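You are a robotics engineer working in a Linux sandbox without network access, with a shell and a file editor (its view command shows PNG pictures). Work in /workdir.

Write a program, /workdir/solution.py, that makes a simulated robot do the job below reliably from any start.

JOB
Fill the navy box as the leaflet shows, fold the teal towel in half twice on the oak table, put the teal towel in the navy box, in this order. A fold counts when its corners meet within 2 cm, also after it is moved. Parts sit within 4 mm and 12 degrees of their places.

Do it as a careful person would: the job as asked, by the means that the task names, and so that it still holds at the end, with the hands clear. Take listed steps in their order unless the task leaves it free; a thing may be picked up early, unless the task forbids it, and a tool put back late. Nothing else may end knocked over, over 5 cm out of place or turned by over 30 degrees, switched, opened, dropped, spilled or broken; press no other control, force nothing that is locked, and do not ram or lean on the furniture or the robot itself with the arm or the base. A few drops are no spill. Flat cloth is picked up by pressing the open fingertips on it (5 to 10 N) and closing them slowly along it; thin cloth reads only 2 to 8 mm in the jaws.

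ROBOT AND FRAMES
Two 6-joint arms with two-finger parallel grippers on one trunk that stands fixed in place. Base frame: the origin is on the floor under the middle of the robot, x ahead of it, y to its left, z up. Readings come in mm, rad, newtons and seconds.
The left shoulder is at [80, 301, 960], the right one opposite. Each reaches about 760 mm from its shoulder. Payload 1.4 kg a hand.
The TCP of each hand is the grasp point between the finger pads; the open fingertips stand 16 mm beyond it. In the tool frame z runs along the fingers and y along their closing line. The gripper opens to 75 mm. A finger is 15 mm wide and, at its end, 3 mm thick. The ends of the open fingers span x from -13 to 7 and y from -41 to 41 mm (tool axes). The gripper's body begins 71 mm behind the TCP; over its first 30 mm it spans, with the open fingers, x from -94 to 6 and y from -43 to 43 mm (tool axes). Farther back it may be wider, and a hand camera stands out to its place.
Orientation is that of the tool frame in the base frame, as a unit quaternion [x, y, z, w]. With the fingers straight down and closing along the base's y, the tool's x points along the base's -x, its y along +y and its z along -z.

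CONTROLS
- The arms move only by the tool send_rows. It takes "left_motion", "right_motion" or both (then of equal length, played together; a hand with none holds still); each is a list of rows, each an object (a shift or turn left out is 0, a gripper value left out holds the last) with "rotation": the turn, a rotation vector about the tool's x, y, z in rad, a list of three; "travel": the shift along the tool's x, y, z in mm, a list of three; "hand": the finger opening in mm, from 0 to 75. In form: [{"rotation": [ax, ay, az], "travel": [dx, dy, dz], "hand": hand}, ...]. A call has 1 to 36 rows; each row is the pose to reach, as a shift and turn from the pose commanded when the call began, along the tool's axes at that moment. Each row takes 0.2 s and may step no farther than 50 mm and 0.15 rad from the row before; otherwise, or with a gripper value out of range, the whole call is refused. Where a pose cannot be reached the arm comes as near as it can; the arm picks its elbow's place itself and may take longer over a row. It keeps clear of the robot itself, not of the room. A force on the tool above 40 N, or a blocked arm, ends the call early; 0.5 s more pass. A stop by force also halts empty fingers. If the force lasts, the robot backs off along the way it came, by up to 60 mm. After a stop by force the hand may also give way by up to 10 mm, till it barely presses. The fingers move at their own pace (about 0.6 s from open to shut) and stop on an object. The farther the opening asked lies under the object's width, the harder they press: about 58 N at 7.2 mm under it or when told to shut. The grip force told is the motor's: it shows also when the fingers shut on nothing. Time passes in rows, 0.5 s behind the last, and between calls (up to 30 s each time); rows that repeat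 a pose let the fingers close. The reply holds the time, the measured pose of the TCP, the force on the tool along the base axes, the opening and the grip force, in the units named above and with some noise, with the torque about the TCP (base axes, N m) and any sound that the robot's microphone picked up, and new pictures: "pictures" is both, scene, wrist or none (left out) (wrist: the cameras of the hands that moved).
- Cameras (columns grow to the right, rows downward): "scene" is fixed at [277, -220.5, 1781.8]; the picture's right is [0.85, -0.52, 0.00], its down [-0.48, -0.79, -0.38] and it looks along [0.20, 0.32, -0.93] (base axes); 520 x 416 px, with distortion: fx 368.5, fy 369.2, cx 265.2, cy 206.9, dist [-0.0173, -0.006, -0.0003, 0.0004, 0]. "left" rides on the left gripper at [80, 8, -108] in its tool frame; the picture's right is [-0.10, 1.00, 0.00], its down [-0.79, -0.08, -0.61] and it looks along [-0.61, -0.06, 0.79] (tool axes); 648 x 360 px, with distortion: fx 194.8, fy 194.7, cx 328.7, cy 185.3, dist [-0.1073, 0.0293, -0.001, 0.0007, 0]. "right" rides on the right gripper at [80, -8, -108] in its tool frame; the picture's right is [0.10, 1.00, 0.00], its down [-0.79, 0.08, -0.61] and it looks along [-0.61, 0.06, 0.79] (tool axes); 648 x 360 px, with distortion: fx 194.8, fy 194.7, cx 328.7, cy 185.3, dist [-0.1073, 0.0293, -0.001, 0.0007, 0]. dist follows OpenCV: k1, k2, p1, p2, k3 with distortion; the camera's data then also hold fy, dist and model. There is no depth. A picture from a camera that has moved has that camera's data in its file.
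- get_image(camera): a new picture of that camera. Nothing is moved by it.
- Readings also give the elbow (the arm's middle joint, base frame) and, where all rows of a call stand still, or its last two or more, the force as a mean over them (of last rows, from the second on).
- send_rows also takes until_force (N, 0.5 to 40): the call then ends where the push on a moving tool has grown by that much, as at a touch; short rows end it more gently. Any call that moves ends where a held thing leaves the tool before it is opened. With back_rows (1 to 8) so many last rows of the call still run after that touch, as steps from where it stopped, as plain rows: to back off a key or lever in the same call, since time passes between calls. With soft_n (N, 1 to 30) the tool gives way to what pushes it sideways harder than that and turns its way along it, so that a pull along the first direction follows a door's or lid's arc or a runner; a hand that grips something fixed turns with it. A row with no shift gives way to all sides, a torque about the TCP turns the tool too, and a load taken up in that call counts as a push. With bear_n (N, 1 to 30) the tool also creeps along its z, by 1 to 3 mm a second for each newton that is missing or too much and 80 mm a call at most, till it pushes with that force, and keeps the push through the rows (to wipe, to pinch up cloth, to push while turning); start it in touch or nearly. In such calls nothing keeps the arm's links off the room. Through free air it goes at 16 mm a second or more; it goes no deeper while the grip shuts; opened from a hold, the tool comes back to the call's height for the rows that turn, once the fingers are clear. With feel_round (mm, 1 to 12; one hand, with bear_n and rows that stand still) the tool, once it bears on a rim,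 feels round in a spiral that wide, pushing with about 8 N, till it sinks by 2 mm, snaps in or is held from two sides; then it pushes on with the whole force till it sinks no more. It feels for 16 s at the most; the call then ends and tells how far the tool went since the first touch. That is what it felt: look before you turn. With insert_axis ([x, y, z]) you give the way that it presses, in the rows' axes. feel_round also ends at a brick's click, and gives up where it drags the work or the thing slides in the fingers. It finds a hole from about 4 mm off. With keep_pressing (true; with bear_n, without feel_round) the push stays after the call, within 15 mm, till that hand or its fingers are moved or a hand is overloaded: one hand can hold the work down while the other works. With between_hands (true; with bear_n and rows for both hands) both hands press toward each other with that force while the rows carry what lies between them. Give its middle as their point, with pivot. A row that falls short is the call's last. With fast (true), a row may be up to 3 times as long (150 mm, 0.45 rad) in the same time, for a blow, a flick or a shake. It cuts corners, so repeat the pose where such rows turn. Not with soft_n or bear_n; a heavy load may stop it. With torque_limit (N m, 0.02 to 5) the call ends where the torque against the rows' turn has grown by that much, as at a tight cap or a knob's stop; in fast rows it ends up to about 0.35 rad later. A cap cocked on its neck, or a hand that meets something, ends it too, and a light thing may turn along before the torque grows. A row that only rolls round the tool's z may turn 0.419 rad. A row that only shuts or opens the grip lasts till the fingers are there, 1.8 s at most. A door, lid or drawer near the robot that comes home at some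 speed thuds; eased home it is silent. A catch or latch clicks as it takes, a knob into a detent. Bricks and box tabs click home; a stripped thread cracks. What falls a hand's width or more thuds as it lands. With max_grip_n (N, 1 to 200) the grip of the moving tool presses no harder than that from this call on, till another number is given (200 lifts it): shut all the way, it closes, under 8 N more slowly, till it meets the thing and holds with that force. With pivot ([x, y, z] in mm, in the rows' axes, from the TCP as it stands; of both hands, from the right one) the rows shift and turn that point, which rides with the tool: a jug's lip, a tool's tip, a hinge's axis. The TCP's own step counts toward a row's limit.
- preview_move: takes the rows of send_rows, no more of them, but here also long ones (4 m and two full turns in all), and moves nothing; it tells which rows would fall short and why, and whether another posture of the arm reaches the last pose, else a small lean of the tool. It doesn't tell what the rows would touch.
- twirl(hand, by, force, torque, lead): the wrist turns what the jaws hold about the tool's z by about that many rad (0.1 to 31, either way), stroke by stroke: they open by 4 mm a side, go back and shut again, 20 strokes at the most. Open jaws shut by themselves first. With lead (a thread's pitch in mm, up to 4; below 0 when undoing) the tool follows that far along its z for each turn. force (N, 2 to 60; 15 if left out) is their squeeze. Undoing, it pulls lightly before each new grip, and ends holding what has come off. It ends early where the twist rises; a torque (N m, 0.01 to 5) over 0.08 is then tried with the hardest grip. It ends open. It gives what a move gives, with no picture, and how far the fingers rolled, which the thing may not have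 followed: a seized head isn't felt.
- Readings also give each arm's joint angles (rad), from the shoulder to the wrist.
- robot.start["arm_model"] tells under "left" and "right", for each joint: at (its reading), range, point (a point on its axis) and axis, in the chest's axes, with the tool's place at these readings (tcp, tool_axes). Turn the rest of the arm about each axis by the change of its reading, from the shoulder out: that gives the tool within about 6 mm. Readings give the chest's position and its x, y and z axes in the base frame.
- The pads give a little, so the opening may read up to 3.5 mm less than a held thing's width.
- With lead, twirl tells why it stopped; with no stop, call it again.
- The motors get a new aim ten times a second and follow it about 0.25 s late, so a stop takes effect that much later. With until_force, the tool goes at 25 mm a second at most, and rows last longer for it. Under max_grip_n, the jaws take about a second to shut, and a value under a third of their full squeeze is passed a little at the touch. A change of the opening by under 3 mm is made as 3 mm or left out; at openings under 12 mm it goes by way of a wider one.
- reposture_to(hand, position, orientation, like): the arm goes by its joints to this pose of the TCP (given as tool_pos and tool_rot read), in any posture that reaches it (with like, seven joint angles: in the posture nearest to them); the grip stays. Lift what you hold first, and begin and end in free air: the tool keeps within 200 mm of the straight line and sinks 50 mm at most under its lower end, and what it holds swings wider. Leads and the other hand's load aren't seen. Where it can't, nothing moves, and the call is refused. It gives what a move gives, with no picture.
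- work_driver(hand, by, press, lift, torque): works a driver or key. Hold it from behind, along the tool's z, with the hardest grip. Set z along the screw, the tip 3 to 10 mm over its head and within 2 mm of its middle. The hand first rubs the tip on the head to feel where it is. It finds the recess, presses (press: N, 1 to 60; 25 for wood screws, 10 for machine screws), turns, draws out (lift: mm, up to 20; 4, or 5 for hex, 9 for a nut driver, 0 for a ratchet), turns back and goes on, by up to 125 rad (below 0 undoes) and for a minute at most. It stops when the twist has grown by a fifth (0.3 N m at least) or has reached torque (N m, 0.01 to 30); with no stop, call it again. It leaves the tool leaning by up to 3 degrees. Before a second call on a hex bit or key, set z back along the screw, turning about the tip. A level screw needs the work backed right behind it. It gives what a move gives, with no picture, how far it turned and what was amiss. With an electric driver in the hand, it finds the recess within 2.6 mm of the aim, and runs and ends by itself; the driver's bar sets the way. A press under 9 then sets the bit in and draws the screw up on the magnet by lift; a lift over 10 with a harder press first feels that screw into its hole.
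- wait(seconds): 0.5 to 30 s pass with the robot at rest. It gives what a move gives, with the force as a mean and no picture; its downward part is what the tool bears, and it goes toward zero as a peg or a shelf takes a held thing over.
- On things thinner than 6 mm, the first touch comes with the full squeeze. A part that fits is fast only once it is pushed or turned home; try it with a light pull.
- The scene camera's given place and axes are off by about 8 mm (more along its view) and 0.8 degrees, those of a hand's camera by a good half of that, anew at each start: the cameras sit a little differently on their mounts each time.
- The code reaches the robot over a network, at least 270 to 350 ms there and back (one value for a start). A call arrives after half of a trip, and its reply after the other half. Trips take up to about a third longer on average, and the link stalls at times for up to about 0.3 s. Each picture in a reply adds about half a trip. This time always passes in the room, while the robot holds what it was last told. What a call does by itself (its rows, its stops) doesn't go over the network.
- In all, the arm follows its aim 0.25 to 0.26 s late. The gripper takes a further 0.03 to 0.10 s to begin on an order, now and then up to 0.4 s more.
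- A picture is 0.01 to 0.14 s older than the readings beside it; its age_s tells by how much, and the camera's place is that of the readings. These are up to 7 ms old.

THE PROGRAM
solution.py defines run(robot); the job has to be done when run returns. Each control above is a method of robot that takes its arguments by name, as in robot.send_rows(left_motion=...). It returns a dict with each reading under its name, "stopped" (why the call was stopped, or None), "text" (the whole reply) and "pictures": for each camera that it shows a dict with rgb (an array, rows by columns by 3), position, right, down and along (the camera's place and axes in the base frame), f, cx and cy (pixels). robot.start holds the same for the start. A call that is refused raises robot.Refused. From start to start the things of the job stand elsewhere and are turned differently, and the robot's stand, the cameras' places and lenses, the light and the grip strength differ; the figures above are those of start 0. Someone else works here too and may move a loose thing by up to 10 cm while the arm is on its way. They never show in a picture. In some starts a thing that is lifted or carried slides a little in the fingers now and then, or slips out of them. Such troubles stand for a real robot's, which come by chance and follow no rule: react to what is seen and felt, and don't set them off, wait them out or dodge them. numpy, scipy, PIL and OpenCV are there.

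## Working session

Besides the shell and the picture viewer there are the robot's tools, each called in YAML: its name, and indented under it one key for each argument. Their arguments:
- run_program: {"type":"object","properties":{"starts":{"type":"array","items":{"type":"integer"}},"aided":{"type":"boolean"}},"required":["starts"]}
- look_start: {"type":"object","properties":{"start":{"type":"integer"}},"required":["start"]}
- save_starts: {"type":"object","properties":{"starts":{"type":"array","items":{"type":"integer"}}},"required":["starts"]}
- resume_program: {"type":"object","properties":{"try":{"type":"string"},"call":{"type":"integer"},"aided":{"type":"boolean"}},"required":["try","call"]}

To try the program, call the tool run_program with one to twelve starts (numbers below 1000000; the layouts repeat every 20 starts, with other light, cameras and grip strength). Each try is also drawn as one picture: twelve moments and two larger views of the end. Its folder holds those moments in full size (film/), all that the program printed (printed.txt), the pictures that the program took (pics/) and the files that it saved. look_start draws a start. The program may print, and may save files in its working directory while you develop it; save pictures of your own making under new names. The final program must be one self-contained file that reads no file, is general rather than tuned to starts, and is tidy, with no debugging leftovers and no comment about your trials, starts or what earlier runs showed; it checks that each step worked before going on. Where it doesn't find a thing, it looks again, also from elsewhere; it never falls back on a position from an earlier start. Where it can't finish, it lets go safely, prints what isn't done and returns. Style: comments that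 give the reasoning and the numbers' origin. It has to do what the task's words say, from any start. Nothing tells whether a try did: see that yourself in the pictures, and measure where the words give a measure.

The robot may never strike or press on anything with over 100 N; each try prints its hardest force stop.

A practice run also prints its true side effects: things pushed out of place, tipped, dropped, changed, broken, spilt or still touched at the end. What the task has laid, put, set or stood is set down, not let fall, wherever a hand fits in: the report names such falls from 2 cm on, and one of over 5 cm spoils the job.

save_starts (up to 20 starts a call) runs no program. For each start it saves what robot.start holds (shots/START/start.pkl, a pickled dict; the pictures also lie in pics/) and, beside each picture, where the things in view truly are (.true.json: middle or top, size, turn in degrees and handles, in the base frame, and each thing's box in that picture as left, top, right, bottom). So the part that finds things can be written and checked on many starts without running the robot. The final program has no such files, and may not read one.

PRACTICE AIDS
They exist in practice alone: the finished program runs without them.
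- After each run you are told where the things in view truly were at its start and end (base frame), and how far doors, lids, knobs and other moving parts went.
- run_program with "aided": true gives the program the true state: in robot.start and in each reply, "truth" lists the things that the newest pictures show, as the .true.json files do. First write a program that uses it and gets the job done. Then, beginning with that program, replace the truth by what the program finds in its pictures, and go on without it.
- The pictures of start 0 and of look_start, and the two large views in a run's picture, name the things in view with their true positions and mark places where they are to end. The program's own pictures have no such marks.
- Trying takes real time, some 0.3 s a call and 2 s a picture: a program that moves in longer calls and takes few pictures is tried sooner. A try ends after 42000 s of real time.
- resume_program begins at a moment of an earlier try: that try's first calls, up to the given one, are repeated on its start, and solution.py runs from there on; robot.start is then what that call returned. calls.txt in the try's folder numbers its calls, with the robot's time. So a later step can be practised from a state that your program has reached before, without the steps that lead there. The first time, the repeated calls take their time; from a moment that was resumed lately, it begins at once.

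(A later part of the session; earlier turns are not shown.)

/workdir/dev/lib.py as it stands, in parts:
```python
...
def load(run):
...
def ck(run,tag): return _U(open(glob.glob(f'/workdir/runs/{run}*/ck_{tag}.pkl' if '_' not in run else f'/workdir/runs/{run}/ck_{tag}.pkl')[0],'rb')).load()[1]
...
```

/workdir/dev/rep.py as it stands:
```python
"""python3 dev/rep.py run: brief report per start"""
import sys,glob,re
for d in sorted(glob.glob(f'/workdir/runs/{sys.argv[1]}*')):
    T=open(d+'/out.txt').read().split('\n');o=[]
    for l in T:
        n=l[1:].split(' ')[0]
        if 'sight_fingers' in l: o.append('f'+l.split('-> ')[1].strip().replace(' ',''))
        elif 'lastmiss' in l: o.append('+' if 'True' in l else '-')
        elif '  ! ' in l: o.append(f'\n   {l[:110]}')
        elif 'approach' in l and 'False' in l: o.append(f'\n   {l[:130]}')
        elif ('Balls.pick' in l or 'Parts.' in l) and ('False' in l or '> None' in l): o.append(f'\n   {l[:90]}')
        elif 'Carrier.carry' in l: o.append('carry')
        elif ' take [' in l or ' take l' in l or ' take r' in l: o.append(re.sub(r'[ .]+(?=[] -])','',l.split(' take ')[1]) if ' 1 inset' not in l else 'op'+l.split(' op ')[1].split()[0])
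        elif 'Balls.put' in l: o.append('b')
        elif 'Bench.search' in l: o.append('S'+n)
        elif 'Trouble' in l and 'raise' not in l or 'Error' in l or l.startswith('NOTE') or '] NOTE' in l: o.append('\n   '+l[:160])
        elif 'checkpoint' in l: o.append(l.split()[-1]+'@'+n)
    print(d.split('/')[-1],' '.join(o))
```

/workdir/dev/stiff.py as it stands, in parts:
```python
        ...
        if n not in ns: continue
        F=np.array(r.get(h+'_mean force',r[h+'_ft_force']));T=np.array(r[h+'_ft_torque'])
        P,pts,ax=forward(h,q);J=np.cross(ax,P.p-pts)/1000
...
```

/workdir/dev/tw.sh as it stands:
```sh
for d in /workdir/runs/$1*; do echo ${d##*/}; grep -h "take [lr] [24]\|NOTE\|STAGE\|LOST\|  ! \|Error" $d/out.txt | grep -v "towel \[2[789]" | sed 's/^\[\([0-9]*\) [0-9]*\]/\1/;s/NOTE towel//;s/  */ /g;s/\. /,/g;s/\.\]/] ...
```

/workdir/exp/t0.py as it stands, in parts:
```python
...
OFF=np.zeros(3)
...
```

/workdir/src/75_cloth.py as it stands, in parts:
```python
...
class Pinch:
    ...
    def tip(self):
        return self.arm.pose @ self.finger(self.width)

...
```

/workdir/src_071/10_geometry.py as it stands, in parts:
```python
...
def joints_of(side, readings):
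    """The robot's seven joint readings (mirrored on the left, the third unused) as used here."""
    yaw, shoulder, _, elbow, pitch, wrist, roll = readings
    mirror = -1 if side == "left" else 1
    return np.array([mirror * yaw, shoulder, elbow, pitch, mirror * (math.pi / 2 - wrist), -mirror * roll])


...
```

run_program:
  starts: [61,62,63,64,65,66,67,68,69,70,71,72]
  aided: true

```text
start 61: the program ran to its end; ended at 721 s after 376 calls; force stops 0; side effects: none; picture: runs/080_start61/film.png
truly, at the start (base frame, mm): white gift ball middle [305.0, 432.0, 761.0], turned 110.0 degrees; yellow gift ball middle [629.0, 479.0, 761.0], turned 8.0 degrees; pink gift ball middle [480.0, 465.0, 773.0], turned -180.0 degrees; orange golf tee middle [369.0, 395.0, 781.0], turned -90.0 degrees; orange golf tee middle [404.0, 396.0, 781.0], turned -90.0 degrees; orange golf tee middle [440.0, 396.0, 781.0], turned -90.0 degrees; orange golf tee middle [476.0, 396.0, 781.0], turned -90.0 degrees; silver pitch repairer middle [524.0, 395.0, 782.0], turned -90.0 degrees; red ball marker middle [574.0, 395.0, 766.0], turned -90.0 degrees; teal towel middle [525.0, 139.0, 743.0], its own corners [[379.0, 335.0, 743.0], [383.0, -45.0, 743.0], [662.0, -53.0, 743.0], [658.0, 328.0, 745.0]], 100% lying open; oak table top [640.0, 100.0, 740.0], turned -90.0 degrees; navy box top [561.0, -235.0, 746.0], turned -90.0 degrees; wooden stock block middle [475.0, 432.0, 751.0], turned -90.0 degrees; navy box middle [500.0, -235.0, 757.0], turned -90.0 degrees
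truly, at the end (base frame, mm): white gift ball middle [427.0, -160.0, 777.0], turned -49.0 degrees; yellow gift ball middle [427.0, -235.0, 777.0], turned -139.0 degrees; pink gift ball middle [427.0, -310.0, 777.0], turned 70.0 degrees; orange golf tee middle [369.0, -226.0, 781.0], turned -125.0 degrees; orange golf tee middle [369.0, -193.0, 781.0], turned -110.0 degrees; orange golf tee middle [367.0, -164.0, 781.0], turned -107.0 degrees; orange golf tee middle [368.0, -133.0, 781.0], turned -105.0 degrees; silver pitch repairer middle [366.0, -267.0, 782.0], turned -90.0 degrees; red ball marker middle [367.0, -322.0, 766.0], turned -91.0 degrees; teal towel middle [563.0, -253.0, 759.0], its own corners [[492.0, -159.0, 754.0], [498.0, -160.0, 764.0], [500.0, -168.0, 771.0], [496.0, -170.0, 749.0]], 26% lying open; oak table top [640.0, 100.0, 740.0], turned -90.0 degrees; navy box top [561.0, -235.0, 746.0], turned -90.0 degrees; wooden stock block middle [470.0, 435.0, 751.0], turned -90.0 degrees; navy box middle [500.0, -235.0, 757.0], turned -90.0 degrees
Done.

start 62: the program ran to its end; ended at 754 s after 395 calls; force stops 0; side effects: none; picture: runs/080_start62/film.png
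truly, at the start (base frame, mm): white gift ball middle [267.0, 434.0, 761.0], turned -61.0 degrees; yellow gift ball middle [591.0, 507.0, 761.0], turned -176.0 degrees; pink gift ball middle [339.0, 548.0, 761.0], turned 150.0 degrees; orange golf tee middle [350.0, 321.0, 781.0], turned -92.0 degrees; orange golf tee middle [386.0, 322.0, 781.0], turned -92.0 degrees; orange golf tee middle [422.0, 320.0, 781.0], turned -92.0 degrees; orange golf tee middle [458.0, 319.0, 781.0], turned -92.0 degrees; silver pitch repairer middle [506.0, 317.0, 782.0], turned -92.0 degrees; red ball marker middle [556.0, 315.0, 766.0], turned -92.0 degrees; teal towel middle [381.0, 89.0, 743.0], its own corners [[245.0, 292.0, 743.0], [230.0, -88.0, 743.0], [508.0, -109.0, 743.0], [523.0, 271.0, 745.0]], 100% lying open; oak table top [540.0, 50.0, 740.0], turned -90.0 degrees; navy box top [461.0, -285.0, 746.0], turned -90.0 degrees; navy box middle [400.0, -285.0, 757.0], turned -90.0 degrees; wooden stock block middle [458.0, 356.0, 751.0], turned -92.0 degrees
truly, at the end (base frame, mm): white gift ball middle [327.0, -210.0, 777.0], turned 129.0 degrees; yellow gift ball middle [327.0, -285.0, 777.0], turned 38.0 degrees; pink gift ball middle [327.0, -360.0, 777.0], turned -44.0 degrees; orange golf tee middle [267.0, -274.0, 781.0], turned -67.0 degrees; orange golf tee middle [268.0, -243.0, 781.0], turned -115.0 degrees; orange golf tee middle [269.0, -212.0, 781.0], turned -165.0 degrees; orange golf tee middle [268.0, -181.0, 781.0], turned 174.0 degrees; silver pitch repairer middle [268.0, -318.0, 782.0], turned -90.0 degrees; red ball marker middle [267.0, -373.0, 766.0], turned -90.0 degrees; teal towel middle [469.0, -298.0, 759.0], its own corners [[407.0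, -211.0, 754.0], [403.0, -203.0, 765.0], [393.0, -209.0, 768.0], [411.0, -217.0, 749.0]], 28% lying open; oak table top [540.0, 50.0, 740.0], turned -90.0 degrees; navy box top [461.0, -285.0, 746.0], turned -90.0 degrees; navy box middle [400.0, -285.0, 757.0], turned -90.0 degrees; wooden stock block middle [455.0, 358.0, 751.0], turned -92.0 degrees
Done.

start 63: the program ran to its end; ended at 685 s after 368 calls; force stops 0; side effects: none; picture: runs/080_start63/film.png
truly, at the start (base frame, mm): white gift ball middle [634.0, 341.0, 761.0], turned -126.0 degrees; yellow gift ball middle [635.0, 433.0, 761.0], turned 81.0 degrees; pink gift ball middle [538.0, 486.0, 761.0], turned 173.0 degrees; orange golf tee middle [349.0, 337.0, 781.0], turned -92.0 degrees; orange golf tee middle [384.0, 337.0, 781.0], turned -92.0 degrees; orange golf tee middle [420.0, 335.0, 781.0], turned -92.0 degrees; orange golf tee middle [456.0, 334.0, 781.0], turned -92.0 degrees; silver pitch repairer middle [504.0, 331.0, 782.0], turned -92.0 degrees; red ball marker middle [554.0, 329.0, 766.0], turned -92.0 degrees; teal towel middle [476.0, 81.0, 743.0], its own corners [[322.0, 271.0, 743.0], [342.0, -109.0, 743.0], [620.0, -105.0, 743.0], [601.0, 275.0, 745.0]], 100% lying open; oak table top [640.0, 50.0, 740.0], turned -90.0 degrees; navy box top [561.0, -285.0, 746.0], turned -90.0 degrees; wooden stock block middle [457.0, 370.0, 751.0], turned -92.0 degrees; navy box middle [500.0, -285.0, 757.0], turned -90.0 degrees
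truly, at the end (base frame, mm): white gift ball middle [427.0, -210.0, 777.0], turned -27.0 degrees; yellow gift ball middle [427.0, -285.0, 777.0], turned -68.0 degrees; pink gift ball middle [427.0, -360.0, 777.0], turned 0.0 degrees; orange golf tee middle [369.0, -274.0, 781.0], turned -124.0 degrees; orange golf tee middle [367.0, -244.0, 781.0], turned -120.0 degrees; orange golf tee middle [367.0, -212.0, 781.0], turned -111.0 degrees; orange golf tee middle [369.0, -181.0, 781.0], turned -105.0 degrees; silver pitch repairer middle [367.0, -317.0, 782.0], turned -90.0 degrees; red ball marker middle [367.0, -373.0, 766.0], turned -90.0 degrees; teal towel middle [553.0, -297.0, 759.0], its own corners [[477.0, -211.0, 755.0], [473.0, -216.0, 767.0], [473.0, -226.0, 770.0], [478.0, -218.0, 749.0]], 27% lying open; oak table top [640.0, 50.0, 740.0], turned -90.0 degrees; navy box top [561.0, -285.0, 746.0], turned -90.0 degrees; wooden stock block middle [454.0, 373.0, 751.0], turned -92.0 degrees; navy box middle [500.0, -285.0, 757.0], turned -90.0 degrees
Not done: fold the towel twice and lay it in the box (the towel lies crumpled)

start 64: the program ran to its end; ended at 751 s after 401 calls; force stops 0; side effects: none; picture: runs/080_start64/film.png
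truly, at the start (base frame, mm): white gift ball middle [363.0, 558.0, 761.0], turned 81.0 degrees; yellow gift ball middle [232.0, 397.0, 761.0], turned -93.0 degrees; pink gift ball middle [465.0, 548.0, 761.0], turned 68.0 degrees; orange golf tee middle [297.0, 391.0, 781.0], turned -98.0 degrees; orange golf tee middle [332.0, 387.0, 781.0], turned -98.0 degrees; orange golf tee middle [368.0, 383.0, 781.0], turned -98.0 degrees; orange golf tee middle [403.0, 378.0, 781.0], turned -98.0 degrees; silver pitch repairer middle [451.0, 370.0, 782.0], turned -98.0 degrees; red ball marker middle [500.0, 364.0, 766.0], turned -98.0 degrees; teal towel middle [363.0, 115.0, 743.0], its own corners [[207.0, 303.0, 743.0], [231.0, -76.0, 743.0], [510.0, -69.0, 743.0], [485.0, 311.0, 745.0]], 100% lying open; oak table top [540.0, 100.0, 740.0], turned -90.0 degrees; navy box top [461.0, -235.0, 746.0], turned -90.0 degrees; wooden stock block middle [407.0, 414.0, 751.0], turned -98.0 degrees; navy box middle [400.0, -235.0, 757.0], turned -90.0 degrees; leaflet middle [702.0, 101.0, 873.0], turned -86.0 degrees
truly, at the end (base frame, mm): white gift ball middle [327.0, -160.0, 777.0], turned -75.0 degrees; yellow gift ball middle [327.0, -235.0, 777.0], turned 116.0 degrees; pink gift ball middle [327.0, -310.0, 777.0], turned -119.0 degrees; orange golf tee middle [268.0, -225.0, 781.0], turned -75.0 degrees; orange golf tee middle [267.0, -194.0, 781.0], turned -126.0 degrees; orange golf tee middle [268.0, -163.0, 781.0], turned -115.0 degrees; orange golf tee middle [269.0, -131.0, 781.0], turned -107.0 degrees; silver pitch repairer middle [267.0, -267.0, 782.0], turned -90.0 degrees; red ball marker middle [267.0, -321.0, 766.0], turned -90.0 degrees; teal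 towel middle [451.0, -235.0, 758.0], its own corners [[367.0, -175.0, 753.0], [374.0, -140.0, 751.0], [371.0, -152.0, 759.0], [369.0, -181.0, 749.0]], 29% lying open; oak table top [540.0, 100.0, 740.0], turned -90.0 degrees; navy box top [461.0, -235.0, 746.0], turned -90.0 degrees; wooden stock block middle [407.0, 421.0, 751.0], turned -98.0 degrees; navy box middle [400.0, -235.0, 757.0], turned -90.0 degrees
Done.

start 65: the program ran to its end; ended at 704 s after 377 calls; force stops 0; side effects: none; picture: runs/080_start65/film.png
truly, at the start (base frame, mm): white gift ball middle [637.0, 289.0, 761.0], turned -104.0 degrees; yellow gift ball middle [678.0, 412.0, 761.0], turned -31.0 degrees; pink gift ball middle [405.0, 460.0, 761.0], turned -106.0 degrees; orange golf tee middle [369.0, 295.0, 781.0], turned -90.0 degrees; orange golf tee middle [404.0, 296.0, 781.0], turned -90.0 degrees; orange golf tee middle [440.0, 296.0, 781.0], turned -90.0 degrees; orange golf tee middle [476.0, 296.0, 781.0], turned -90.0 degrees; silver pitch repairer middle [524.0, 295.0, 782.0], turned -90.0 degrees; red ball marker middle [574.0, 295.0, 766.0], turned -90.0 degrees; teal towel middle [528.0, 9.0, 743.0], its own corners [[384.0, 207.0, 743.0], [385.0, -174.0, 743.0], [663.0, -184.0, 743.0], [662.0, 197.0, 745.0]], 100% lying open; oak table top [640.0, 0.0, 740.0], turned -90.0 degrees; navy box top [561.0, -335.0, 746.0], turned -90.0 degrees; wooden stock block middle [475.0, 332.0, 751.0], turned -90.0 degrees; navy box middle [500.0, -335.0, 757.0], turned -90.0 degrees
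truly, at the end (base frame, mm): white gift ball middle [427.0, -260.0, 777.0], turned 125.0 degrees; yellow gift ball middle [427.0, -335.0, 777.0], turned 169.0 degrees; pink gift ball middle [427.0, -410.0, 777.0], turned 73.0 degrees; orange golf tee middle [369.0, -326.0, 781.0], turned -141.0 degrees; orange golf tee middle [369.0, -293.0, 781.0], turned -128.0 degrees; orange golf tee middle [368.0, -263.0, 781.0], turned -119.0 degrees; orange golf tee middle [369.0, -231.0, 781.0], turned -111.0 degrees; silver pitch repairer middle [368.0, -367.0, 782.0], turned -90.0 degrees; red ball marker middle [367.0, -423.0, 766.0], turned -90.0 degrees; teal towel middle [553.0, -344.0, 759.0], its own corners [[470.0, -262.0, 755.0], [474.0, -265.0, 767.0], [471.0, -275.0, 770.0], [475.0, -269.0, 749.0]], 27% lying open; oak table top [640.0, 0.0, 740.0], turned -90.0 degrees; navy box top [561.0, -335.0, 746.0], turned -90.0 degrees; navy box middle [500.0, -335.0, 757.0], turned -90.0 degrees; wooden stock block middle [474.0, 335.0, 751.0], turned -90.0 degrees
Done.

start 66: the program ran to its end; ended at 748 s after 382 calls; force stops 0; side effects: none; picture: runs/080_start66/film.png
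truly, at the start (base frame, mm): white gift ball middle [732.0, 383.0, 761.0], turned -121.0 degrees; yellow gift ball middle [488.0, 523.0, 761.0], turned -53.0 degrees; pink gift ball middle [414.0, 453.0, 761.0], turned 97.0 degrees; orange golf tee middle [369.0, 295.0, 781.0], turned -90.0 degrees; orange golf tee middle [404.0, 296.0, 781.0], turned -90.0 degrees; orange golf tee middle [440.0, 296.0, 781.0], turned -90.0 degrees; orange golf tee middle [476.0, 296.0, 781.0], turned -90.0 degrees; silver pitch repairer middle [524.0, 295.0, 782.0], turned -90.0 degrees; red ball marker middle [574.0, 295.0, 766.0], turned -90.0 degrees; teal towel middle [514.0, 6.0, 743.0], its own corners [[382.0, 212.0, 743.0], [360.0, -168.0, 743.0], [637.0, -194.0, 743.0], [659.0, 186.0, 745.0]], 100% lying open; oak table top [640.0, 0.0, 740.0], turned -90.0 degrees; navy box top [561.0, -335.0, 746.0], turned -90.0 degrees; navy box middle [500.0, -335.0, 757.0], turned -90.0 degrees; wooden stock block middle [475.0, 332.0, 751.0], turned -90.0 degrees
truly, at the end (base frame, mm): white gift ball middle [427.0, -260.0, 777.0], turned 111.0 degrees; yellow gift ball middle [427.0, -335.0, 777.0], turned 82.0 degrees; pink gift ball middle [427.0, -410.0, 777.0], turned -81.0 degrees; orange golf tee middle [368.0, -324.0, 781.0], turned -135.0 degrees; orange golf tee middle [369.0, -293.0, 781.0], turned -120.0 degrees; orange golf tee middle [368.0, -263.0, 781.0], turned -117.0 degrees; orange golf tee middle [368.0, -232.0, 781.0], turned -110.0 degrees; silver pitch repairer middle [368.0, -368.0, 782.0], turned -90.0 degrees; red ball marker middle [368.0, -422.0, 766.0], turned -90.0 degrees; teal towel middle [563.0, -350.0, 759.0], its own corners [[486.0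, -276.0, 754.0], [489.0, -256.0, 759.0], [489.0, -268.0, 765.0], [494.0, -278.0, 749.0]], 27% lying open; oak table top [640.0, 0.0, 740.0], turned -90.0 degrees; navy box top [561.0, -335.0, 746.0], turned -90.0 degrees; navy box middle [500.0, -335.0, 757.0], turned -90.0 degrees; wooden stock block middle [472.0, 335.0, 751.0], turned -89.0 degrees
Done.

start 67: the program ran to its end; ended at 634 s after 310 calls; force stops 0; side effects: none; picture: runs/080_start67/film.png
truly, at the start (base frame, mm): white gift ball middle [679.0, 73.0, 761.0], turned -90.0 degrees; yellow gift ball middle [656.0, -32.0, 761.0], turned 56.0 degrees; pink gift ball middle [440.0, 84.0, 761.0], turned -15.0 degrees; orange golf tee middle [280.0, -72.0, 781.0], turned -88.0 degrees; orange golf tee middle [315.0, -70.0, 781.0], turned -88.0 degrees; orange golf tee middle [351.0, -68.0, 781.0], turned -88.0 degrees; orange golf tee middle [387.0, -67.0, 781.0], turned -88.0 degrees; silver pitch repairer middle [435.0, -66.0, 782.0], turned -88.0 degrees; red ball marker middle [485.0, -63.0, 766.0], turned -88.0 degrees; teal towel middle [434.0, -338.0, 743.0], its own corners [[302.0, -132.0, 743.0], [281.0, -513.0, 743.0], [559.0, -538.0, 743.0], [579.0, -158.0, 745.0]], 100% lying open; oak table top [590.0, -350.0, 740.0], turned -90.0 degrees; navy box top [511.0, -685.0, 746.0], turned -90.0 degrees; navy box middle [450.0, -685.0, 757.0], turned -90.0 degrees; wooden stock block middle [384.0, -30.0, 751.0], turned -88.0 degrees
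truly, at the end (base frame, mm): white gift ball middle [377.0, -610.0, 777.0], turned -30.0 degrees; yellow gift ball middle [377.0, -685.0, 777.0], turned 64.0 degrees; pink gift ball middle [377.0, -760.0, 777.0], turned -67.0 degrees; orange golf tee middle [318.0, -676.0, 781.0], turned -159.0 degrees; orange golf tee middle [319.0, -645.0, 781.0], turned 176.0 degrees; orange golf tee middle [317.0, -613.0, 781.0], turned -177.0 degrees; orange golf tee middle [319.0, -581.0, 781.0], turned -171.0 degrees; silver pitch repairer middle [318.0, -717.0, 782.0], turned 90.0 degrees; red ball marker middle [318.0, -773.0, 766.0], turned -90.0 degrees; teal towel middle [514.0, -701.0, 759.0], its own corners [[442.0, -609.0, 755.0], [443.0, -612.0, 766.0], [448.0, -619.0, 773.0], [447.0, -616.0, 749.0]], 26% lying open; oak table top [590.0, -350.0, 740.0], turned -90.0 degrees; navy box top [511.0, -685.0, 746.0], turned -90.0 degrees; navy box middle [450.0, -685.0, 757.0], turned -90.0 degrees
Done.

start 68: the program ran to its end; ended at 709 s after 387 calls; force stops 0; side effects: none; picture: runs/080_start68/film.png
truly, at the start (base frame, mm): white gift ball middle [649.0, 503.0, 761.0], turned -113.0 degrees; yellow gift ball middle [612.0, 366.0, 761.0], turned -71.0 degrees; pink gift ball middle [415.0, 590.0, 761.0], turned 15.0 degrees; orange golf tee middle [315.0, 341.0, 781.0], turned -90.0 degrees; orange golf tee middle [350.0, 342.0, 781.0], turned -90.0 degrees; orange golf tee middle [386.0, 342.0, 781.0], turned -90.0 degrees; orange golf tee middle [422.0, 342.0, 781.0], turned -90.0 degrees; silver pitch repairer middle [470.0, 341.0, 782.0], turned -90.0 degrees; red ball marker middle [520.0, 341.0, 766.0], turned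 -90.0 degrees; teal towel middle [506.0, 89.0, 743.0], its own corners [[352.0, 279.0, 743.0], [372.0, -101.0, 743.0], [651.0, -96.0, 743.0], [630.0, 284.0, 745.0]], 100% lying open; oak table top [590.0, 50.0, 740.0], turned -90.0 degrees; navy box top [511.0, -285.0, 746.0], turned -90.0 degrees; navy box middle [450.0, -285.0, 757.0], turned -90.0 degrees; wooden stock block middle [421.0, 379.0, 751.0], turned -90.0 degrees
truly, at the end (base frame, mm): white gift ball middle [377.0, -210.0, 777.0], turned 102.0 degrees; yellow gift ball middle [377.0, -285.0, 777.0], turned 143.0 degrees; pink gift ball middle [377.0, -360.0, 777.0], turned 169.0 degrees; orange golf tee middle [318.0, -276.0, 781.0], turned -130.0 degrees; orange golf tee middle [319.0, -243.0, 781.0], turned -121.0 degrees; orange golf tee middle [319.0, -212.0, 781.0], turned -111.0 degrees; orange golf tee middle [317.0, -181.0, 781.0], turned -103.0 degrees; silver pitch repairer middle [318.0, -317.0, 782.0], turned -90.0 degrees; red ball marker middle [317.0, -371.0, 766.0], turned -90.0 degrees; teal towel middle [516.0, -293.0, 758.0], its own corners [[457.0, -187.0, 754.0], [452.0, -202.0, 764.0], [453.0, -211.0, 767.0], [458.0, -198.0, 749.0]], 27% lying open; oak table top [590.0, 50.0, 740.0], turned -90.0 degrees; navy box top [511.0, -285.0, 746.0], turned -90.0 degrees; wooden stock block middle [421.0, 379.0, 751.0], turned -90.0 degrees; navy box middle [450.0, -285.0, 757.0], turned -90.0 degrees
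Done.

start 69: the program ran to its end; ended at 723 s after 365 calls; force stops 0; side effects: none; picture: runs/080_start69/film.png
truly, at the start (base frame, mm): white gift ball middle [271.0, 455.0, 761.0], turned -138.0 degrees; yellow gift ball middle [720.0, 427.0, 761.0], turned 55.0 degrees; pink gift ball middle [629.0, 578.0, 761.0], turned 149.0 degrees; orange golf tee middle [325.0, 369.0, 781.0], turned -88.0 degrees; orange golf tee middle [360.0, 371.0, 781.0], turned -88.0 degrees; orange golf tee middle [396.0, 373.0, 781.0], turned -88.0 degrees; orange golf tee middle [432.0, 374.0, 781.0], turned -88.0 degrees; silver pitch repairer middle [480.0, 375.0, 782.0], turned -88.0 degrees; red ball marker middle [530.0, 377.0, 766.0], turned -88.0 degrees; teal towel middle [406.0, 129.0, 743.0], its own corners [[248.0, 315.0, 743.0], [277.0, -64.0, 743.0], [555.0, -53.0, 743.0], [526.0, 326.0, 745.0]], 100% lying open; oak table top [590.0, 100.0, 740.0], turned -90.0 degrees; navy box top [511.0, -235.0, 746.0], turned -90.0 degrees; navy box middle [450.0, -235.0, 757.0], turned -90.0 degrees; wooden stock block middle [429.0, 411.0, 751.0], turned -88.0 degrees
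truly, at the end (base frame, mm): white gift ball middle [377.0, -160.0, 777.0], turned 56.0 degrees; yellow gift ball middle [377.0, -235.0, 777.0], turned -82.0 degrees; pink gift ball middle [377.0, -310.0, 777.0], turned -36.0 degrees; orange golf tee middle [317.0, -225.0, 781.0], turned -159.0 degrees; orange golf tee middle [318.0, -195.0, 781.0], turned -119.0 degrees; orange golf tee middle [317.0, -162.0, 781.0], turned -108.0 degrees; orange golf tee middle [318.0, -132.0, 781.0], turned -100.0 degrees; silver pitch repairer middle [318.0, -267.0, 782.0], turned -90.0 degrees; red ball marker middle [317.0, -321.0, 766.0], turned -90.0 degrees; teal towel middle [524.0, -242.0, 758.0], its own corners [[459.0, -142.0, 755.0], [457.0, -158.0, 765.0], [445.0, -172.0, 764.0], [461.0, -146.0, 749.0]], 29% lying open; oak table top [590.0, 100.0, 740.0], turned -90.0 degrees; navy box top [511.0, -235.0, 746.0], turned -90.0 degrees; wooden stock block middle [428.0, 412.0, 751.0], turned -87.0 degrees; navy box middle [450.0, -235.0, 757.0], turned -90.0 degrees
Done.

start 70: the program ran to its end; ended at 801 s after 421 calls; force stops 0; side effects: none; picture: runs/080_start70/film.png
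truly, at the start (base frame, mm): white gift ball middle [520.0, 449.0, 761.0], turned -154.0 degrees; yellow gift ball middle [711.0, 340.0, 761.0], turned -168.0 degrees; pink gift ball middle [628.0, 257.0, 761.0], turned -13.0 degrees; orange golf tee middle [351.0, 289.0, 781.0], turned -92.0 degrees; orange golf tee middle [387.0, 290.0, 781.0], turned -92.0 degrees; orange golf tee middle [423.0, 288.0, 781.0], turned -92.0 degrees; orange golf tee middle [459.0, 287.0, 781.0], turned -92.0 degrees; silver pitch repairer middle [506.0, 285.0, 782.0], turned -92.0 degrees; red ball marker middle [557.0, 283.0, 766.0], turned -92.0 degrees; teal towel middle [558.0, 37.0, 743.0], its own corners [[421.0, 239.0, 743.0], [409.0, -141.0, 743.0], [686.0, -160.0, 743.0], [699.0, 220.0, 745.0]], 100% lying open; oak table top [640.0, 0.0, 740.0], turned -90.0 degrees; navy box top [561.0, -335.0, 746.0], turned -90.0 degrees; wooden stock block middle [458.0, 324.0, 751.0], turned -92.0 degrees; navy box middle [500.0, -335.0, 757.0], turned -90.0 degrees
truly, at the end (base frame, mm): white gift ball middle [427.0, -260.0, 777.0], turned 101.0 degrees; yellow gift ball middle [427.0, -335.0, 777.0], turned -175.0 degrees; pink gift ball middle [427.0, -410.0, 777.0], turned -42.0 degrees; orange golf tee middle [368.0, -324.0, 781.0], turned -159.0 degrees; orange golf tee middle [368.0, -294.0, 781.0], turned -148.0 degrees; orange golf tee middle [368.0, -264.0, 781.0], turned -135.0 degrees; orange golf tee middle [367.0, -231.0, 781.0], turned -130.0 degrees; silver pitch repairer middle [368.0, -367.0, 782.0], turned -90.0 degrees; red ball marker middle [367.0, -422.0, 766.0], turned -90.0 degrees; teal towel middle [548.0, -342.0, 758.0], its own corners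 [[470.0, -254.0, 755.0], [465.0, -265.0, 765.0], [461.0, -289.0, 770.0], [476.0, -259.0, 749.0]], 28% lying open; oak table top [640.0, 0.0, 740.0], turned -90.0 degrees; navy box top [561.0, -335.0, 746.0], turned -90.0 degrees; navy box middle [500.0, -335.0, 757.0], turned -90.0 degrees; wooden stock block middle [459.0, 328.0, 751.0], turned -93.0 degrees
Done.

start 71: the program ran to its end; ended at 686 s after 368 calls; force stops 0; side effects: none; picture: runs/080_start71/film.png
truly, at the start (base frame, mm): white gift ball middle [678.0, 444.0, 761.0], turned 19.0 degrees; yellow gift ball middle [605.0, 315.0, 761.0], turned 119.0 degrees; pink gift ball middle [340.0, 525.0, 761.0], turned 150.0 degrees; orange golf tee middle [319.0, 345.0, 781.0], turned -90.0 degrees; orange golf tee middle [354.0, 346.0, 781.0], turned -90.0 degrees; orange golf tee middle [390.0, 346.0, 781.0], turned -90.0 degrees; orange golf tee middle [426.0, 346.0, 781.0], turned -90.0 degrees; silver pitch repairer middle [474.0, 345.0, 782.0], turned -90.0 degrees; red ball marker middle [524.0, 345.0, 766.0], turned -90.0 degrees; teal towel middle [451.0, 53.0, 743.0], its own corners [[308.0, 251.0, 743.0], [307.0, -129.0, 743.0], [585.0, -140.0, 743.0], [586.0, 240.0, 745.0]], 100% lying open; oak table top [590.0, 50.0, 740.0], turned -90.0 degrees; navy box top [511.0, -285.0, 746.0], turned -90.0 degrees; wooden stock block middle [425.0, 382.0, 751.0], turned -90.0 degrees; navy box middle [450.0, -285.0, 757.0], turned -90.0 degrees
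truly, at the end (base frame, mm): white gift ball middle [377.0, -210.0, 777.0], turned -145.0 degrees; yellow gift ball middle [377.0, -285.0, 777.0], turned -24.0 degrees; pink gift ball middle [377.0, -360.0, 777.0], turned -42.0 degrees; orange golf tee middle [317.0, -276.0, 781.0], turned -117.0 degrees; orange golf tee middle [319.0, -243.0, 781.0], turned -111.0 degrees; orange golf tee middle [318.0, -214.0, 781.0], turned -98.0 degrees; silver pitch repairer middle [318.0, -318.0, 782.0], turned -90.0 degrees; red ball marker middle [317.0, -373.0, 766.0], turned -90.0 degrees; teal towel middle [500.0, -296.0, 759.0], its own corners [[422.0, -213.0, 755.0], [421.0, -216.0, 767.0], [423.0, -221.0, 772.0], [426.0, -221.0, 749.0]], 27% lying open; oak table top [590.0, 50.0, 740.0], turned -90.0 degrees; navy box top [511.0, -285.0, 746.0], turned -90.0 degrees; wooden stock block middle [424.0, 384.0, 751.0], turned -89.0 degrees; navy box middle [450.0, -285.0, 757.0], turned -90.0 degrees
Done.

start 72: the program ran to its end; ended at 748 s after 395 calls; force stops 0; side effects: none; picture: runs/080_start72/film.png
truly, at the start (base frame, mm): white gift ball middle [381.0, 582.0, 761.0], turned -11.0 degrees; yellow gift ball middle [665.0, 368.0, 761.0], turned -10.0 degrees; pink gift ball middle [597.0, 580.0, 761.0], turned -14.0 degrees; orange golf tee middle [309.0, 384.0, 781.0], turned -95.0 degrees; orange golf tee middle [345.0, 382.0, 781.0], turned -95.0 degrees; orange golf tee middle [381.0, 379.0, 781.0], turned -95.0 degrees; orange golf tee middle [416.0, 376.0, 781.0], turned -95.0 degrees; silver pitch repairer middle [464.0, 371.0, 782.0], turned -95.0 degrees; red ball marker middle [514.0, 367.0, 766.0], turned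 -95.0 degrees; teal towel middle [470.0, 98.0, 743.0], its own corners [[326.0, 296.0, 743.0], [327.0, -85.0, 743.0], [605.0, -95.0, 743.0], [604.0, 286.0, 745.0]], 100% lying open; oak table top [590.0, 100.0, 740.0], turned -90.0 degrees; navy box top [511.0, -235.0, 746.0], turned -90.0 degrees; wooden stock block middle [418.0, 413.0, 751.0], turned -95.0 degrees; navy box middle [450.0, -235.0, 757.0], turned -90.0 degrees
truly, at the end (base frame, mm): white gift ball middle [377.0, -160.0, 777.0], turned -177.0 degrees; yellow gift ball middle [377.0, -235.0, 777.0], turned -160.0 degrees; pink gift ball middle [377.0, -310.0, 777.0], turned 167.0 degrees; orange golf tee middle [317.0, -224.0, 781.0], turned -122.0 degrees; orange golf tee middle [318.0, -194.0, 781.0], turned -112.0 degrees; orange golf tee middle [319.0, -162.0, 781.0], turned -97.0 degrees; orange golf tee middle [317.0, -131.0, 781.0], turned -96.0 degrees; silver pitch repairer middle [318.0, -267.0, 782.0], turned -90.0 degrees; red ball marker middle [317.0, -322.0, 766.0], turned -90.0 degrees; teal towel middle [520.0, -255.0, 759.0], its own corners [[453.0, -161.0, 755.0], [459.0, -164.0, 768.0], [467.0, -163.0, 774.0], [453.0, -168.0, 749.0]], 26% lying open; oak table top [590.0, 100.0, 740.0], turned -90.0 degrees; navy box top [511.0, -235.0, 746.0], turned -90.0 degrees; wooden stock block middle [416.0, 413.0, 751.0], turned -94.0 degrees; navy box middle [450.0, -235.0, 757.0], turned -90.0 degrees
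Done.
```

```bash
cd /workdir; sh dev/tw.sh 080 | sed 's/ op / /g;s/[0-9]* ! None[^|]*|//g;s/ ! stopped[^|]*|/!|/g;s/z\[[^]]*\]//g' | cut -c1-400; python3 dev/rep.py 080 | grep "False\|None" | grep -v "out of reach" | cut -c1-120
```

```text
080_start61
318 [148,372] L[-2,9] R[-7,12] gap96|325 l 2 [44,58] tip [53,37] 6.7 F 9.0 0.20/0.0|332 [143,183] 2nd[-3,10] 3rd[7,8] top[14,1]  ** 19|341 r 4 [69,36] tip [73,38] 8.4 F 8.0 0.35/0.0|350 [158,192] 2nd[-4,11] 3rd[2,10] top[4,2]  ** 12 bay[ 5,-13]|
080_start62
52!|339 [151,376] L[-2,8] R[ 2,12] gap97|346 l 2 [42,58] tip [47,39] 6.2 F 6.0 0.25/0.0|353 [142,193] 2nd[-1,6] 3rd[-1,9] top[-5,0]  ** 10|361 r 4 [67,39] tip [67,32] 8.7 F 11.0 0.20/0.0|370 [149,195] 2nd[-4,6] 3rd[-8,14] top[-18,8]  ** 20 bay[ 5,-2]|
080_start63
310 [148,378] L[3,9] R[-3,12] gap128|317 l 2 [43,58] tip [48,41] 6.5 F 6.0 0.20/0.0|324 [141,183] 2nd[2,9] 3rd[2,6] top[4,0]  ** 9|333 r 4 [69,38] tip [77,44] 8.9 F 8.0 0.30/0.0|342 [167,193] 2nd[-1,7] 3rd[-5,2] top[-5,-8]  ** 16|344 NOTE fold the towel twice and lay it in the box the towel lies crumpled|
080_start64
334 [150,385] L[2,8] R[-1,13] gap109|341 l 2 [42,59] tip [51,38] 4.1 F 10.0 0.20/0.0|341 NOTE put_down [4.1]|346 [150,370] L[2,8] R[-8,14] gap130|353 l 2 [43,58] tip [49,38] 8.5 F 9.0 0.20/0.0|360 [146,185] 2nd[2,6] 3rd[22,31] top[16,18]  ** 38|368 r 4 [67,36] tip [71,37] 8.5 F 8.0 0.35/0.0|377 [157,199] 2nd[-2,6] 3rd[5,41] top[2,29]  ** 41 bay[-14,14]|
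080_start65
318 [148,378] L[ 0,10] R[ 0,11] gap174|325 l 2 [44,58] tip [47,41] 6.3 F 7.0 0.20/0.0|332 [140,184] 2nd[-1,8] 3rd[5,3] top[5,-4]  ** 13|341 r 4 [69,39] tip [78,45] 8.4 F 7.0 0.30/0.0|350 [162,201] 2nd[-5,7] 3rd[-1,4] top[-4,-6]  ** 13 bay[-7,-6]|
080_start66
310 [146,380] L[-3,9] R[-8,12] gap174|317 l 2 [43,57] tip [53,44] 3.8 F 7.0 0.20/0.0|317 NOTE put_down [3.8]|322 [148,368] L[-3,8] R[-10,7] gap200|327!|328 l 2 [43,57] tip [48,52] 8.0 F 4.0 0.20/0.0|336 [137,184] 2nd[-3,9] 3rd[7,30] top[9,16]  ** 31|345 r 4 [67,39] tip [75,40] 8.6 F 10.0 0.45/0.0|354 [157,201] 2nd[-8,2] 3rd[-5,22] top[-5,10]  ** 23 bay[ 1,-9]|
080_start67
257 [149,382] L[-4,10] R[-8,12] gap68|264 r 2 [42,59] tip [50,45] 6.5 F 7.0 0.20/0.0|271 [138,183] 2nd[-5,10] 3rd[-2,6] top[6,3]  ** 13|276 r 4 [68,38] tip [73,44] 8.7 F 11.0 0.20/0.0|285 [158,202] 2nd[-5,7] 3rd[-4,4] top[1,-3]  ** 12 bay[ 8,-18]|
080_start68
310 [145,386] L[ 0,12] R[-8,15] gap100|317 l 2 [43,58] tip [49,43] 4.4 F 7.0 0.20/0.0|317 NOTE put_down [4.4]|322 [146,382] L[ 0,11] R[-9,12] gap105|328 l 2 [43,58] tip [48,46] 4.8 F 8.0 0.20/0.0|328 NOTE put_down [4.8]|333 [145,378] L[ 0,11] R[-9,10] gap106|338 l 2 [43,58] tip [47,55] 5.1 F 4.0 0.20/0.0|345 [139,185] 2nd[0,11] 3rd[-3,0] top[-1,-14]  ** 25|352 r 4 [68,40] tip [71,45] 8.8 F 6.0 0.2
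080_start69
311 [149,381] L[1,9] R[-1,11] gap75|318 l 2 [43,57] tip [49,44] 6.3 F 6.0 0.20/0.0|325 [142,193] 2nd[0,5] 3rd[-1,-9] top[-9,-27]  ** 33|332 r 4 [67,37] tip [71,39] 7.9 F 7.0 0.20/0.0|341 [156,194] 2nd[-2,4] 3rd[-4,-12] top[-16,-26]  ** 33 bay[ 8,-4]|
080_start70
323 [147,379] L[-2,8] R[-7,11] gap162|331 l 2 [44,56] tip [54,40] 4.4 F 7.0 0.30/0.0|331 NOTE put_down [4.4]|336 [147,378] L[-3,8] R[-4,7] gap169|343 l 2 [44,58] tip [48,45] 4.4 F 6.0 0.30/0.0|343 NOTE put_down [4.4]|348 [144,377] L[-3,8] R[-4,5] gap169|356 l 2 [44,58] tip [49,44] 4.4 F 7.0 0.25/0.0|356 NOTE put_down [4.4]|361 [145,376] L[-3,8] R[-5,6] gap171|369 l 2 [45,57] tip [48,41] 7.0 F 7.0 
080_start71
311 [148,384] L[-3,8] R[-11,13] gap91|318 l 2 [43,58] tip [48,39] 6.8 F 7.0 0.25/0.0|325 [132,182] 2nd[-3,8] 3rd[1,4] top[7,0]  ** 13|333 r 4 [68,38] tip [74,40] 8.5 F 10.0 0.20/0.0|342 [153,198] 2nd[-4,8] 3rd[-5,5] top[-3,0]  ** 9 bay[-13,-8]|
080_start72
275!|338 [146,379] L[0,9] R[-10,13] gap74|346 l 2 [43,59] tip [47,45] 6.6 F 7.0 0.20/0.0|353 [148,172] 2nd[0,9] 3rd[6,4] top[15,1]  ** 17|362 r 4 [68,38] tip [73,47] 8.5 F 8.0 0.20/0.0|371 [162,182] 2nd[0,7] 3rd[6,4] top[14,5]  ** 15 bay[ 5,-16]|
   [105 196] Arm.approach (P[235.1 388.2 769.1]y-62.0,8,3.00) -> False [-2.0, 2.9, 47.0] [-0.5 -0.3  0.7] droop[0.0, 0.0
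   [106 197] Balls.pick (left,yellow) -> False  b b b b balls@162 - + - + + - + - + + parts@273 carry filled@298 
```

```bash
cd /workdir; cat dev/flip2.py; cat dev/two.py | head -30
```

```text
from lib import *
rows=[]
for run in sys.argv[1:]:
  for d in sorted(glob.glob(f'/workdir/runs/{run}*')):
    name=d.split('/')[-1];T=[l for l in open(d+'/out.txt') if ' 2 inset' in l]
    if not T: continue
    n0=int(T[-1][1:].split()[0]);h='left' if ' l 2' in T[-1] else 'right';L=load(name)
    f=ck(name,sorted(x.split('ck_')[1][:-4] for x in glob.glob(d+'/ck_[tf][0-9]*'))[-1]);S=f.rig.survey;OFF=f.bench.OFF
    def tr(n,dirn):
        for m,_,_,r in (L if dirn>0 else L[::-1]):
            t=[t for t in r.get('truth',[]) if t['name']=='teal towel'] if r['pictures'] and (m-n)*dirn>=0 else 0
            if t: return np.array(t[0]['own_corners'])+OFF
    R={n:r for n,_,_,r in L};tool=lambda n:S.tool(h,joints_of(h,R[n][h+'_joint angles']));tip=lambda n,s=1:tool(n)@[6,s*R[n][h+'_gripper_width']/2,16]
    C0=tr(n0,-1);C1=tr(n0+5,1)
    r=lambda x:str(np.round(x).astype(int).tolist()).replace(' ','')
    slip=(C1[1]-C1[2])[1]+(C0[1]-C0[2])[1]
    rows.append((slip,f"{name.replace('_start','_'):7}{h[0]} slip {slip:3.0f} R{(C0[1]-C0[2])[1]:3.0f} bite{r((tip(n0-1)-C0[2])[:2])} zin {tip(n0-1)[2]-740:.0f} zout {tip(n0-1,-1)[2]-740:.0f} F{r(R[n0-1][h+'_ft_force'])}>{r(R[n0][h+'_ft_force'])} skid{r(tip(n0)-tip(n0-1))} op {R[n0][h+'_gripper_width']} {R[n0+1][h+'_gripper_width']} mv {(C1[3]-C0[3])[1]:.0f} {T[-1].split()[-1]} br{math.degrees(math.atan2(*(tip(n0)-SHOULDER[h])[1::-1])):.0f} top{r((C1[2]-C1[3])[:2])}"))
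for s,l in sorted(rows): print(l)
"""mid-flip picture and the next picture, per run"""
from lib import *
ims=[]
for d in sum((sorted(glob.glob(f"/workdir/runs/{r.replace('_','_start')}{'' if '_' in r else '*'}")) for r in sys.argv[1:]),[]):
    run=d.split('/')[-1];T=[l for l in open(d+'/out.txt') if ' 2 inset' in l]
    if not T: continue
    n0=int(T[-1][1:].split()[0])
    for k,x in enumerate([x for x in load(run) if x[0]>=n0 and x[1]=='get_image'][:2]):
        im=list(x[3]['pictures'].values())[0]['rgb']
        if k:
            m=ndimage.binary_opening(is_teal(im.astype(float)),np.ones((5,5)));lb=ndimage.label(m)[0];y,x0=np.argwhere(lb==np.bincount(lb[lb>0]).argmax()).mean(0).astype(int)
            im=cv2.resize(im[max(y-50,0):y+50,max(x0-55,0):x0+55],(170,150),interpolation=cv2.INTER_CUBIC)
        else: im=cv2.resize(im[0:230,190:450],(170,150),interpolation=cv2.INTER_AREA)
        im=im[...,::-1].astype(np.float32);ims.append(lab(np.clip(im*125/im.mean(),0,255).astype(np.uint8),run.replace('start','') if not k else ''))
mont(ims,6)
```

```bash
cd /workdir && cat > dev/pinch2.py <<'E'
"""state at the press of the first 2-layer pinch of each run"""
from lib import *
from multiprocessing import Pool
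def one(d):
    name=d.split('/')[-1];T=[l for l in open(d+'/out.txt') if ' 2 inset' in l];out=[]
    if not T: return []
    L=load(name);f=ck(name,sorted(x.split('ck_')[1][:-4] for x in glob.glob(d+'/ck_[tf][0-9]*'))[-1]);S=f.rig.survey;OFF=f.bench.OFF
    R={n:r for n,_,_,r in L};K={n:k for n,_,k,_ in L}
    for j,l in enumerate(T):
        n0=int(l[1:].split()[0]);h='left' if ' l 2' in l else 'right';n1=n0
        while R[n1][h+'_gripper_width']<60: n1-=1
        def tr(n,dirn):
            for m,_,_,r in (L if dirn>0 else L[::-1]):
                t=[t for t in r.get('truth',[]) if t['name']=='teal towel'] if r['pictures'] and (m-n)*dirn>=0 else 0
                if t: return np.array(t[0]['own_corners'])+OFF
        tool=lambda n:S.tool(h,joints_of(h,R[n][h+'_joint angles']));tip=lambda n,s=1:tool(n)@[6,s*R[n][h+'_gripper_width']/2,16]
        C0=tr(n1,-1);C1=tr(n0+5,1);F=np.array(R[n1][h+'_ft_force']);M=np.array(R[n1][h+'_ft_torque'])
        r=lambda x:str(np.round(x).astype(int).tolist()).replace(' ','')
        mx=M[0]*1000-F[1]*16
        res=f"3rd{r((C1[1]-C1[3])[:2])} top{r((C1[2]-C1[3])[:2])}" if j==len(T)-1 else ''
        out.append((R[n0][h+'_gripper_width'],f"{name.replace('_start','_')[1:]:6}{j} op{R[n0][h+'_gripper_width']} R{(C0[1]-C0[2])[1]:.0f} b{(tip(n1)-C0[2])[1]:.0f} z{tip(n1)[2]-740:.1f}/{tip(n1,-1)[2]-740:.1f} Fi{F[2]/2+mx/68:.1f} Fo{F[2]/2-mx/68:.1f} sk{(tip(n0)-tip(n1))[1]:.0f} ze{tip(n0)[2]-740:.0f} {res}"))
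    return out
ds=sum((sorted(glob.glob(f'/workdir/runs/{r}*')) for r in sys.argv[1:]),[])
for _,l in sorted(sum(Pool(6).map(one,ds),[])): print(l)
E
nproc; python3 dev/pinch2.py 077 078 079 080
```

```text
2
80_66 0 op3.8 R12 b55 z11.8/1.1 Fi0.5 Fo6.1 sk-15 ze7 
80_64 0 op4.1 R13 b51 z12.1/1.2 Fi0.6 Fo7.6 sk-23 ze6 
79_56 0 op4.3 R13 b55 z14.6/3.8 Fi0.7 Fo7.5 sk-21 ze9 
80_68 0 op4.4 R15 b53 z14.1/3.3 Fi0.1 Fo8.1 sk-17 ze9 
80_70 0 op4.4 R11 b57 z13.2/2.9 Fi0.3 Fo7.7 sk-17 ze7 
80_70 1 op4.4 R7 b60 z13.1/2.5 Fi1.1 Fo6.9 sk-15 ze9 
80_70 2 op4.4 R5 b61 z13.1/2.5 Fi1.0 Fo5.6 sk-16 ze8 
80_68 1 op4.8 R12 b54 z14.4/3.7 Fi-0.3 Fo9.1 sk-14 ze12 
80_68 2 op5.1 R10 b53 z15.1/4.2 Fi-0.7 Fo7.5 sk-5 ze11 3rd[-3,0] top[-1,-14]
77_37 0 op5.4 R11 b51 z13.6/4.3 Fi0.6 Fo7.6 sk-14 ze7 3rd[4,1] top[6,-2]
79_44 0 op5.4 R14 b52 z12.4/1.9 Fi0.3 Fo8.5 sk-13 ze9 3rd[0,2] top[6,0]
77_0  0 op5.5 R12 b57 z13.7/4.0 Fi-0.2 Fo6.6 sk-14 ze9 3rd[-6,0] top[-1,-4]
77_15 0 op5.8 R14 b58 z13.0/3.1 Fi-0.1 Fo7.7 sk-8 ze8 3rd[3,4] top[8,-1]
77_8  0 op5.8 R16 b52 z16.2/6.5 Fi-0.3 Fo8.5 sk-6 ze11 3rd[-1,-1] top[3,-2]
79_59 0 op5.9 R13 b56 z14.2/3.3 Fi-0.4 Fo8.1 sk-5 ze8 3rd[11,9] top[4,0]
78_41 0 op6.1 R13 b53 z7.4/-0.5 Fi0.0 Fo7.8 sk-17 ze6 3rd[11,27] top[4,16]
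79_52 0 op6.1 R13 b58 z11.9/1.2 Fi-0.3 Fo5.7 sk-14 ze7 3rd[4,7] top[12,3]
80_62 0 op6.2 R12 b60 z11.5/1.0 Fi0.3 Fo5.8 sk-19 ze6 3rd[-1,9] top[-5,0]
77_19 0 op6.3 R13 b51 z14.9/5.7 Fi0.9 Fo7.8 sk-18 ze10 3rd[-1,0] top[2,-2]
78_43 0 op6.3 R13 b54 z10.1/2.5 Fi0.7 Fo7.4 sk-15 ze8 3rd[-4,13] top[-1,6]
79_57 0 op6.3 R12 b54 z14.2/3.5 Fi-0.6 Fo8.1 sk-7 ze8 3rd[3,3] top[11,1]
79_60 0 op6.3 R12 b60 z14.9/3.7 Fi0.1 Fo6.5 sk-15 ze8 3rd[3,4] top[7,-2]
80_65 0 op6.3 R11 b55 z11.7/1.4 Fi0.4 Fo6.0 sk-18 ze6 3rd[5,3] top[5,-4]
80_69 0 op6.3 R11 b56 z12.1/1.4 Fi0.3 Fo7.0 sk-14 ze7 3rd[-1,-9] top[-9,-27]
77_1  0 op6.4 R16 b55 z12.8/3.5 Fi-0.4 Fo8.2 sk-21 ze8 3rd[6,10] top[15,6]
77_2  0 op6.4 R12 b58 z13.2/3.8 Fi0.3 Fo7.5 sk-20 ze8 3rd[3,5] top[-7,-2]
80_63 0 op6.5 R12 b52 z13.3/2.9 Fi-0.1 Fo8.3 sk-17 ze8 3rd[2,6] top[4,0]
80_67 0 op6.5 R12 b60 z11.8/0.7 Fi0.3 Fo8.1 sk-14 ze6 3rd[-2,6] top[6,3]
78_40 0 op6.6 R10 b59 z10.3/2.7 Fi-0.7 Fo7.8 sk-16 ze10 3rd[-1,24] top[0,18]
79_48 0 op6.6 R12 b54 z13.7/3.2 Fi0.3 Fo8.4 sk-23 ze6 3rd[2,5] top[4,-1]
80_72 0 op6.6 R13 b57 z11.4/0.6 Fi0.6 Fo7.6 sk-15 ze5 3rd[6,4] top[15,1]
80_61 0 op6.7 R12 b53 z13.0/2.5 Fi-0.0 Fo8.5 sk-22 ze8 3rd[7,8] top[14,1]
77_30 0 op6.8 R13 b61 z10.9/1.3 Fi0.3 Fo7.1 sk-16 ze8 3rd[5,17] top[7,-4]
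77_35 0 op6.8 R13 b54 z12.4/3.3 Fi0.6 Fo10.2 sk-22 ze7 3rd[1,5] top[4,0]
79_41 0 op6.8 R15 b53 z11.9/1.4 Fi0.4 Fo9.5 sk-20 ze6 3rd[4,9] top[10,4]
79_53 0 op6.8 R11 b63 z14.9/4.0 Fi-0.5 Fo7.3 sk-8 ze11 3rd[0,4] top[6,-4]
80_71 0 op6.8 R13 b59 z12.9/2.4 Fi0.5 Fo6.4 sk-19 ze7 3rd[1,4] top[7,0]
79_58 0 op6.9 R13 b57 z11.7/0.8 Fi-0.4 Fo6.1 sk-16 ze6 3rd[-3,-1] top[6,-2]
77_3  0 op7.0 R13 b58 z14.9/5.0 Fi-0.6 Fo8.0 sk-7 ze11 3rd[2,-2] top[2,-6]
77_7  0 op7.0 R14 b59 z10.4/0.9 Fi-0.1 Fo8.0 sk-10 ze6 3rd[4,4] top[10,0]
80_70 3 op7.0 R6 b59 z13.0/2.4 Fi0.4 Fo8.1 sk-17 ze8 3rd[-3,-5] top[-10,-25]
78_46 0 op7.5 R11 b59 z9.4/1.6 Fi1.4 Fo6.5 sk-11 ze10 3rd[-6,11] top[-4,-1]
78_50 0 op7.6 R12 b52 z8.9/1.4 Fi0.3 Fo7.8 sk-12 ze6 3rd[-2,17] top[-3,7]
78_47 0 op7.8 R12 b58 z8.3/0.6 Fi0.5 Fo7.9 sk-3 ze7 3rd[1,10] top[4,-4]
78_48 0 op7.8 R12 b55 z10.7/2.5 Fi0.3 Fo7.5 sk-6 ze14 3rd[-5,1] top[-3,-6]
80_66 1 op8.0 R7 b55 z12.7/1.8 Fi0.6 Fo6.9 sk-5 ze9 3rd[7,30] top[9,16]
78_45 0 op8.1 R13 b60 z7.7/0.6 Fi1.0 Fo6.0 sk-17 ze7 3rd[-3,12] top[2,-1]
80_64 1 op8.5 R14 b51 z12.1/1.4 Fi0.8 Fo7.6 sk-21 ze6 3rd[22,31] top[16,18]
77_27 0 op8.6 R14 b58 z10.8/1.2 Fi-0.9 Fo11.3 sk-16 ze6 3rd[1,9] top[5,-1]
78_49 0 op8.9 R12 b60 z9.0/1.2 Fi-0.2 Fo7.7 sk-20 ze8 3rd[-3,23] top[-4,10]
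79_56 1 op9.0 R5 b55 z15.1/4.4 Fi-0.4 Fo5.7 sk-12 ze10 3rd[17,26] top[16,14]
78_42 0 op10.1 R11 b57 z10.9/3.1 Fi0.5 Fo7.0 sk-18 ze8 3rd[1,22] top[-7,5]
```

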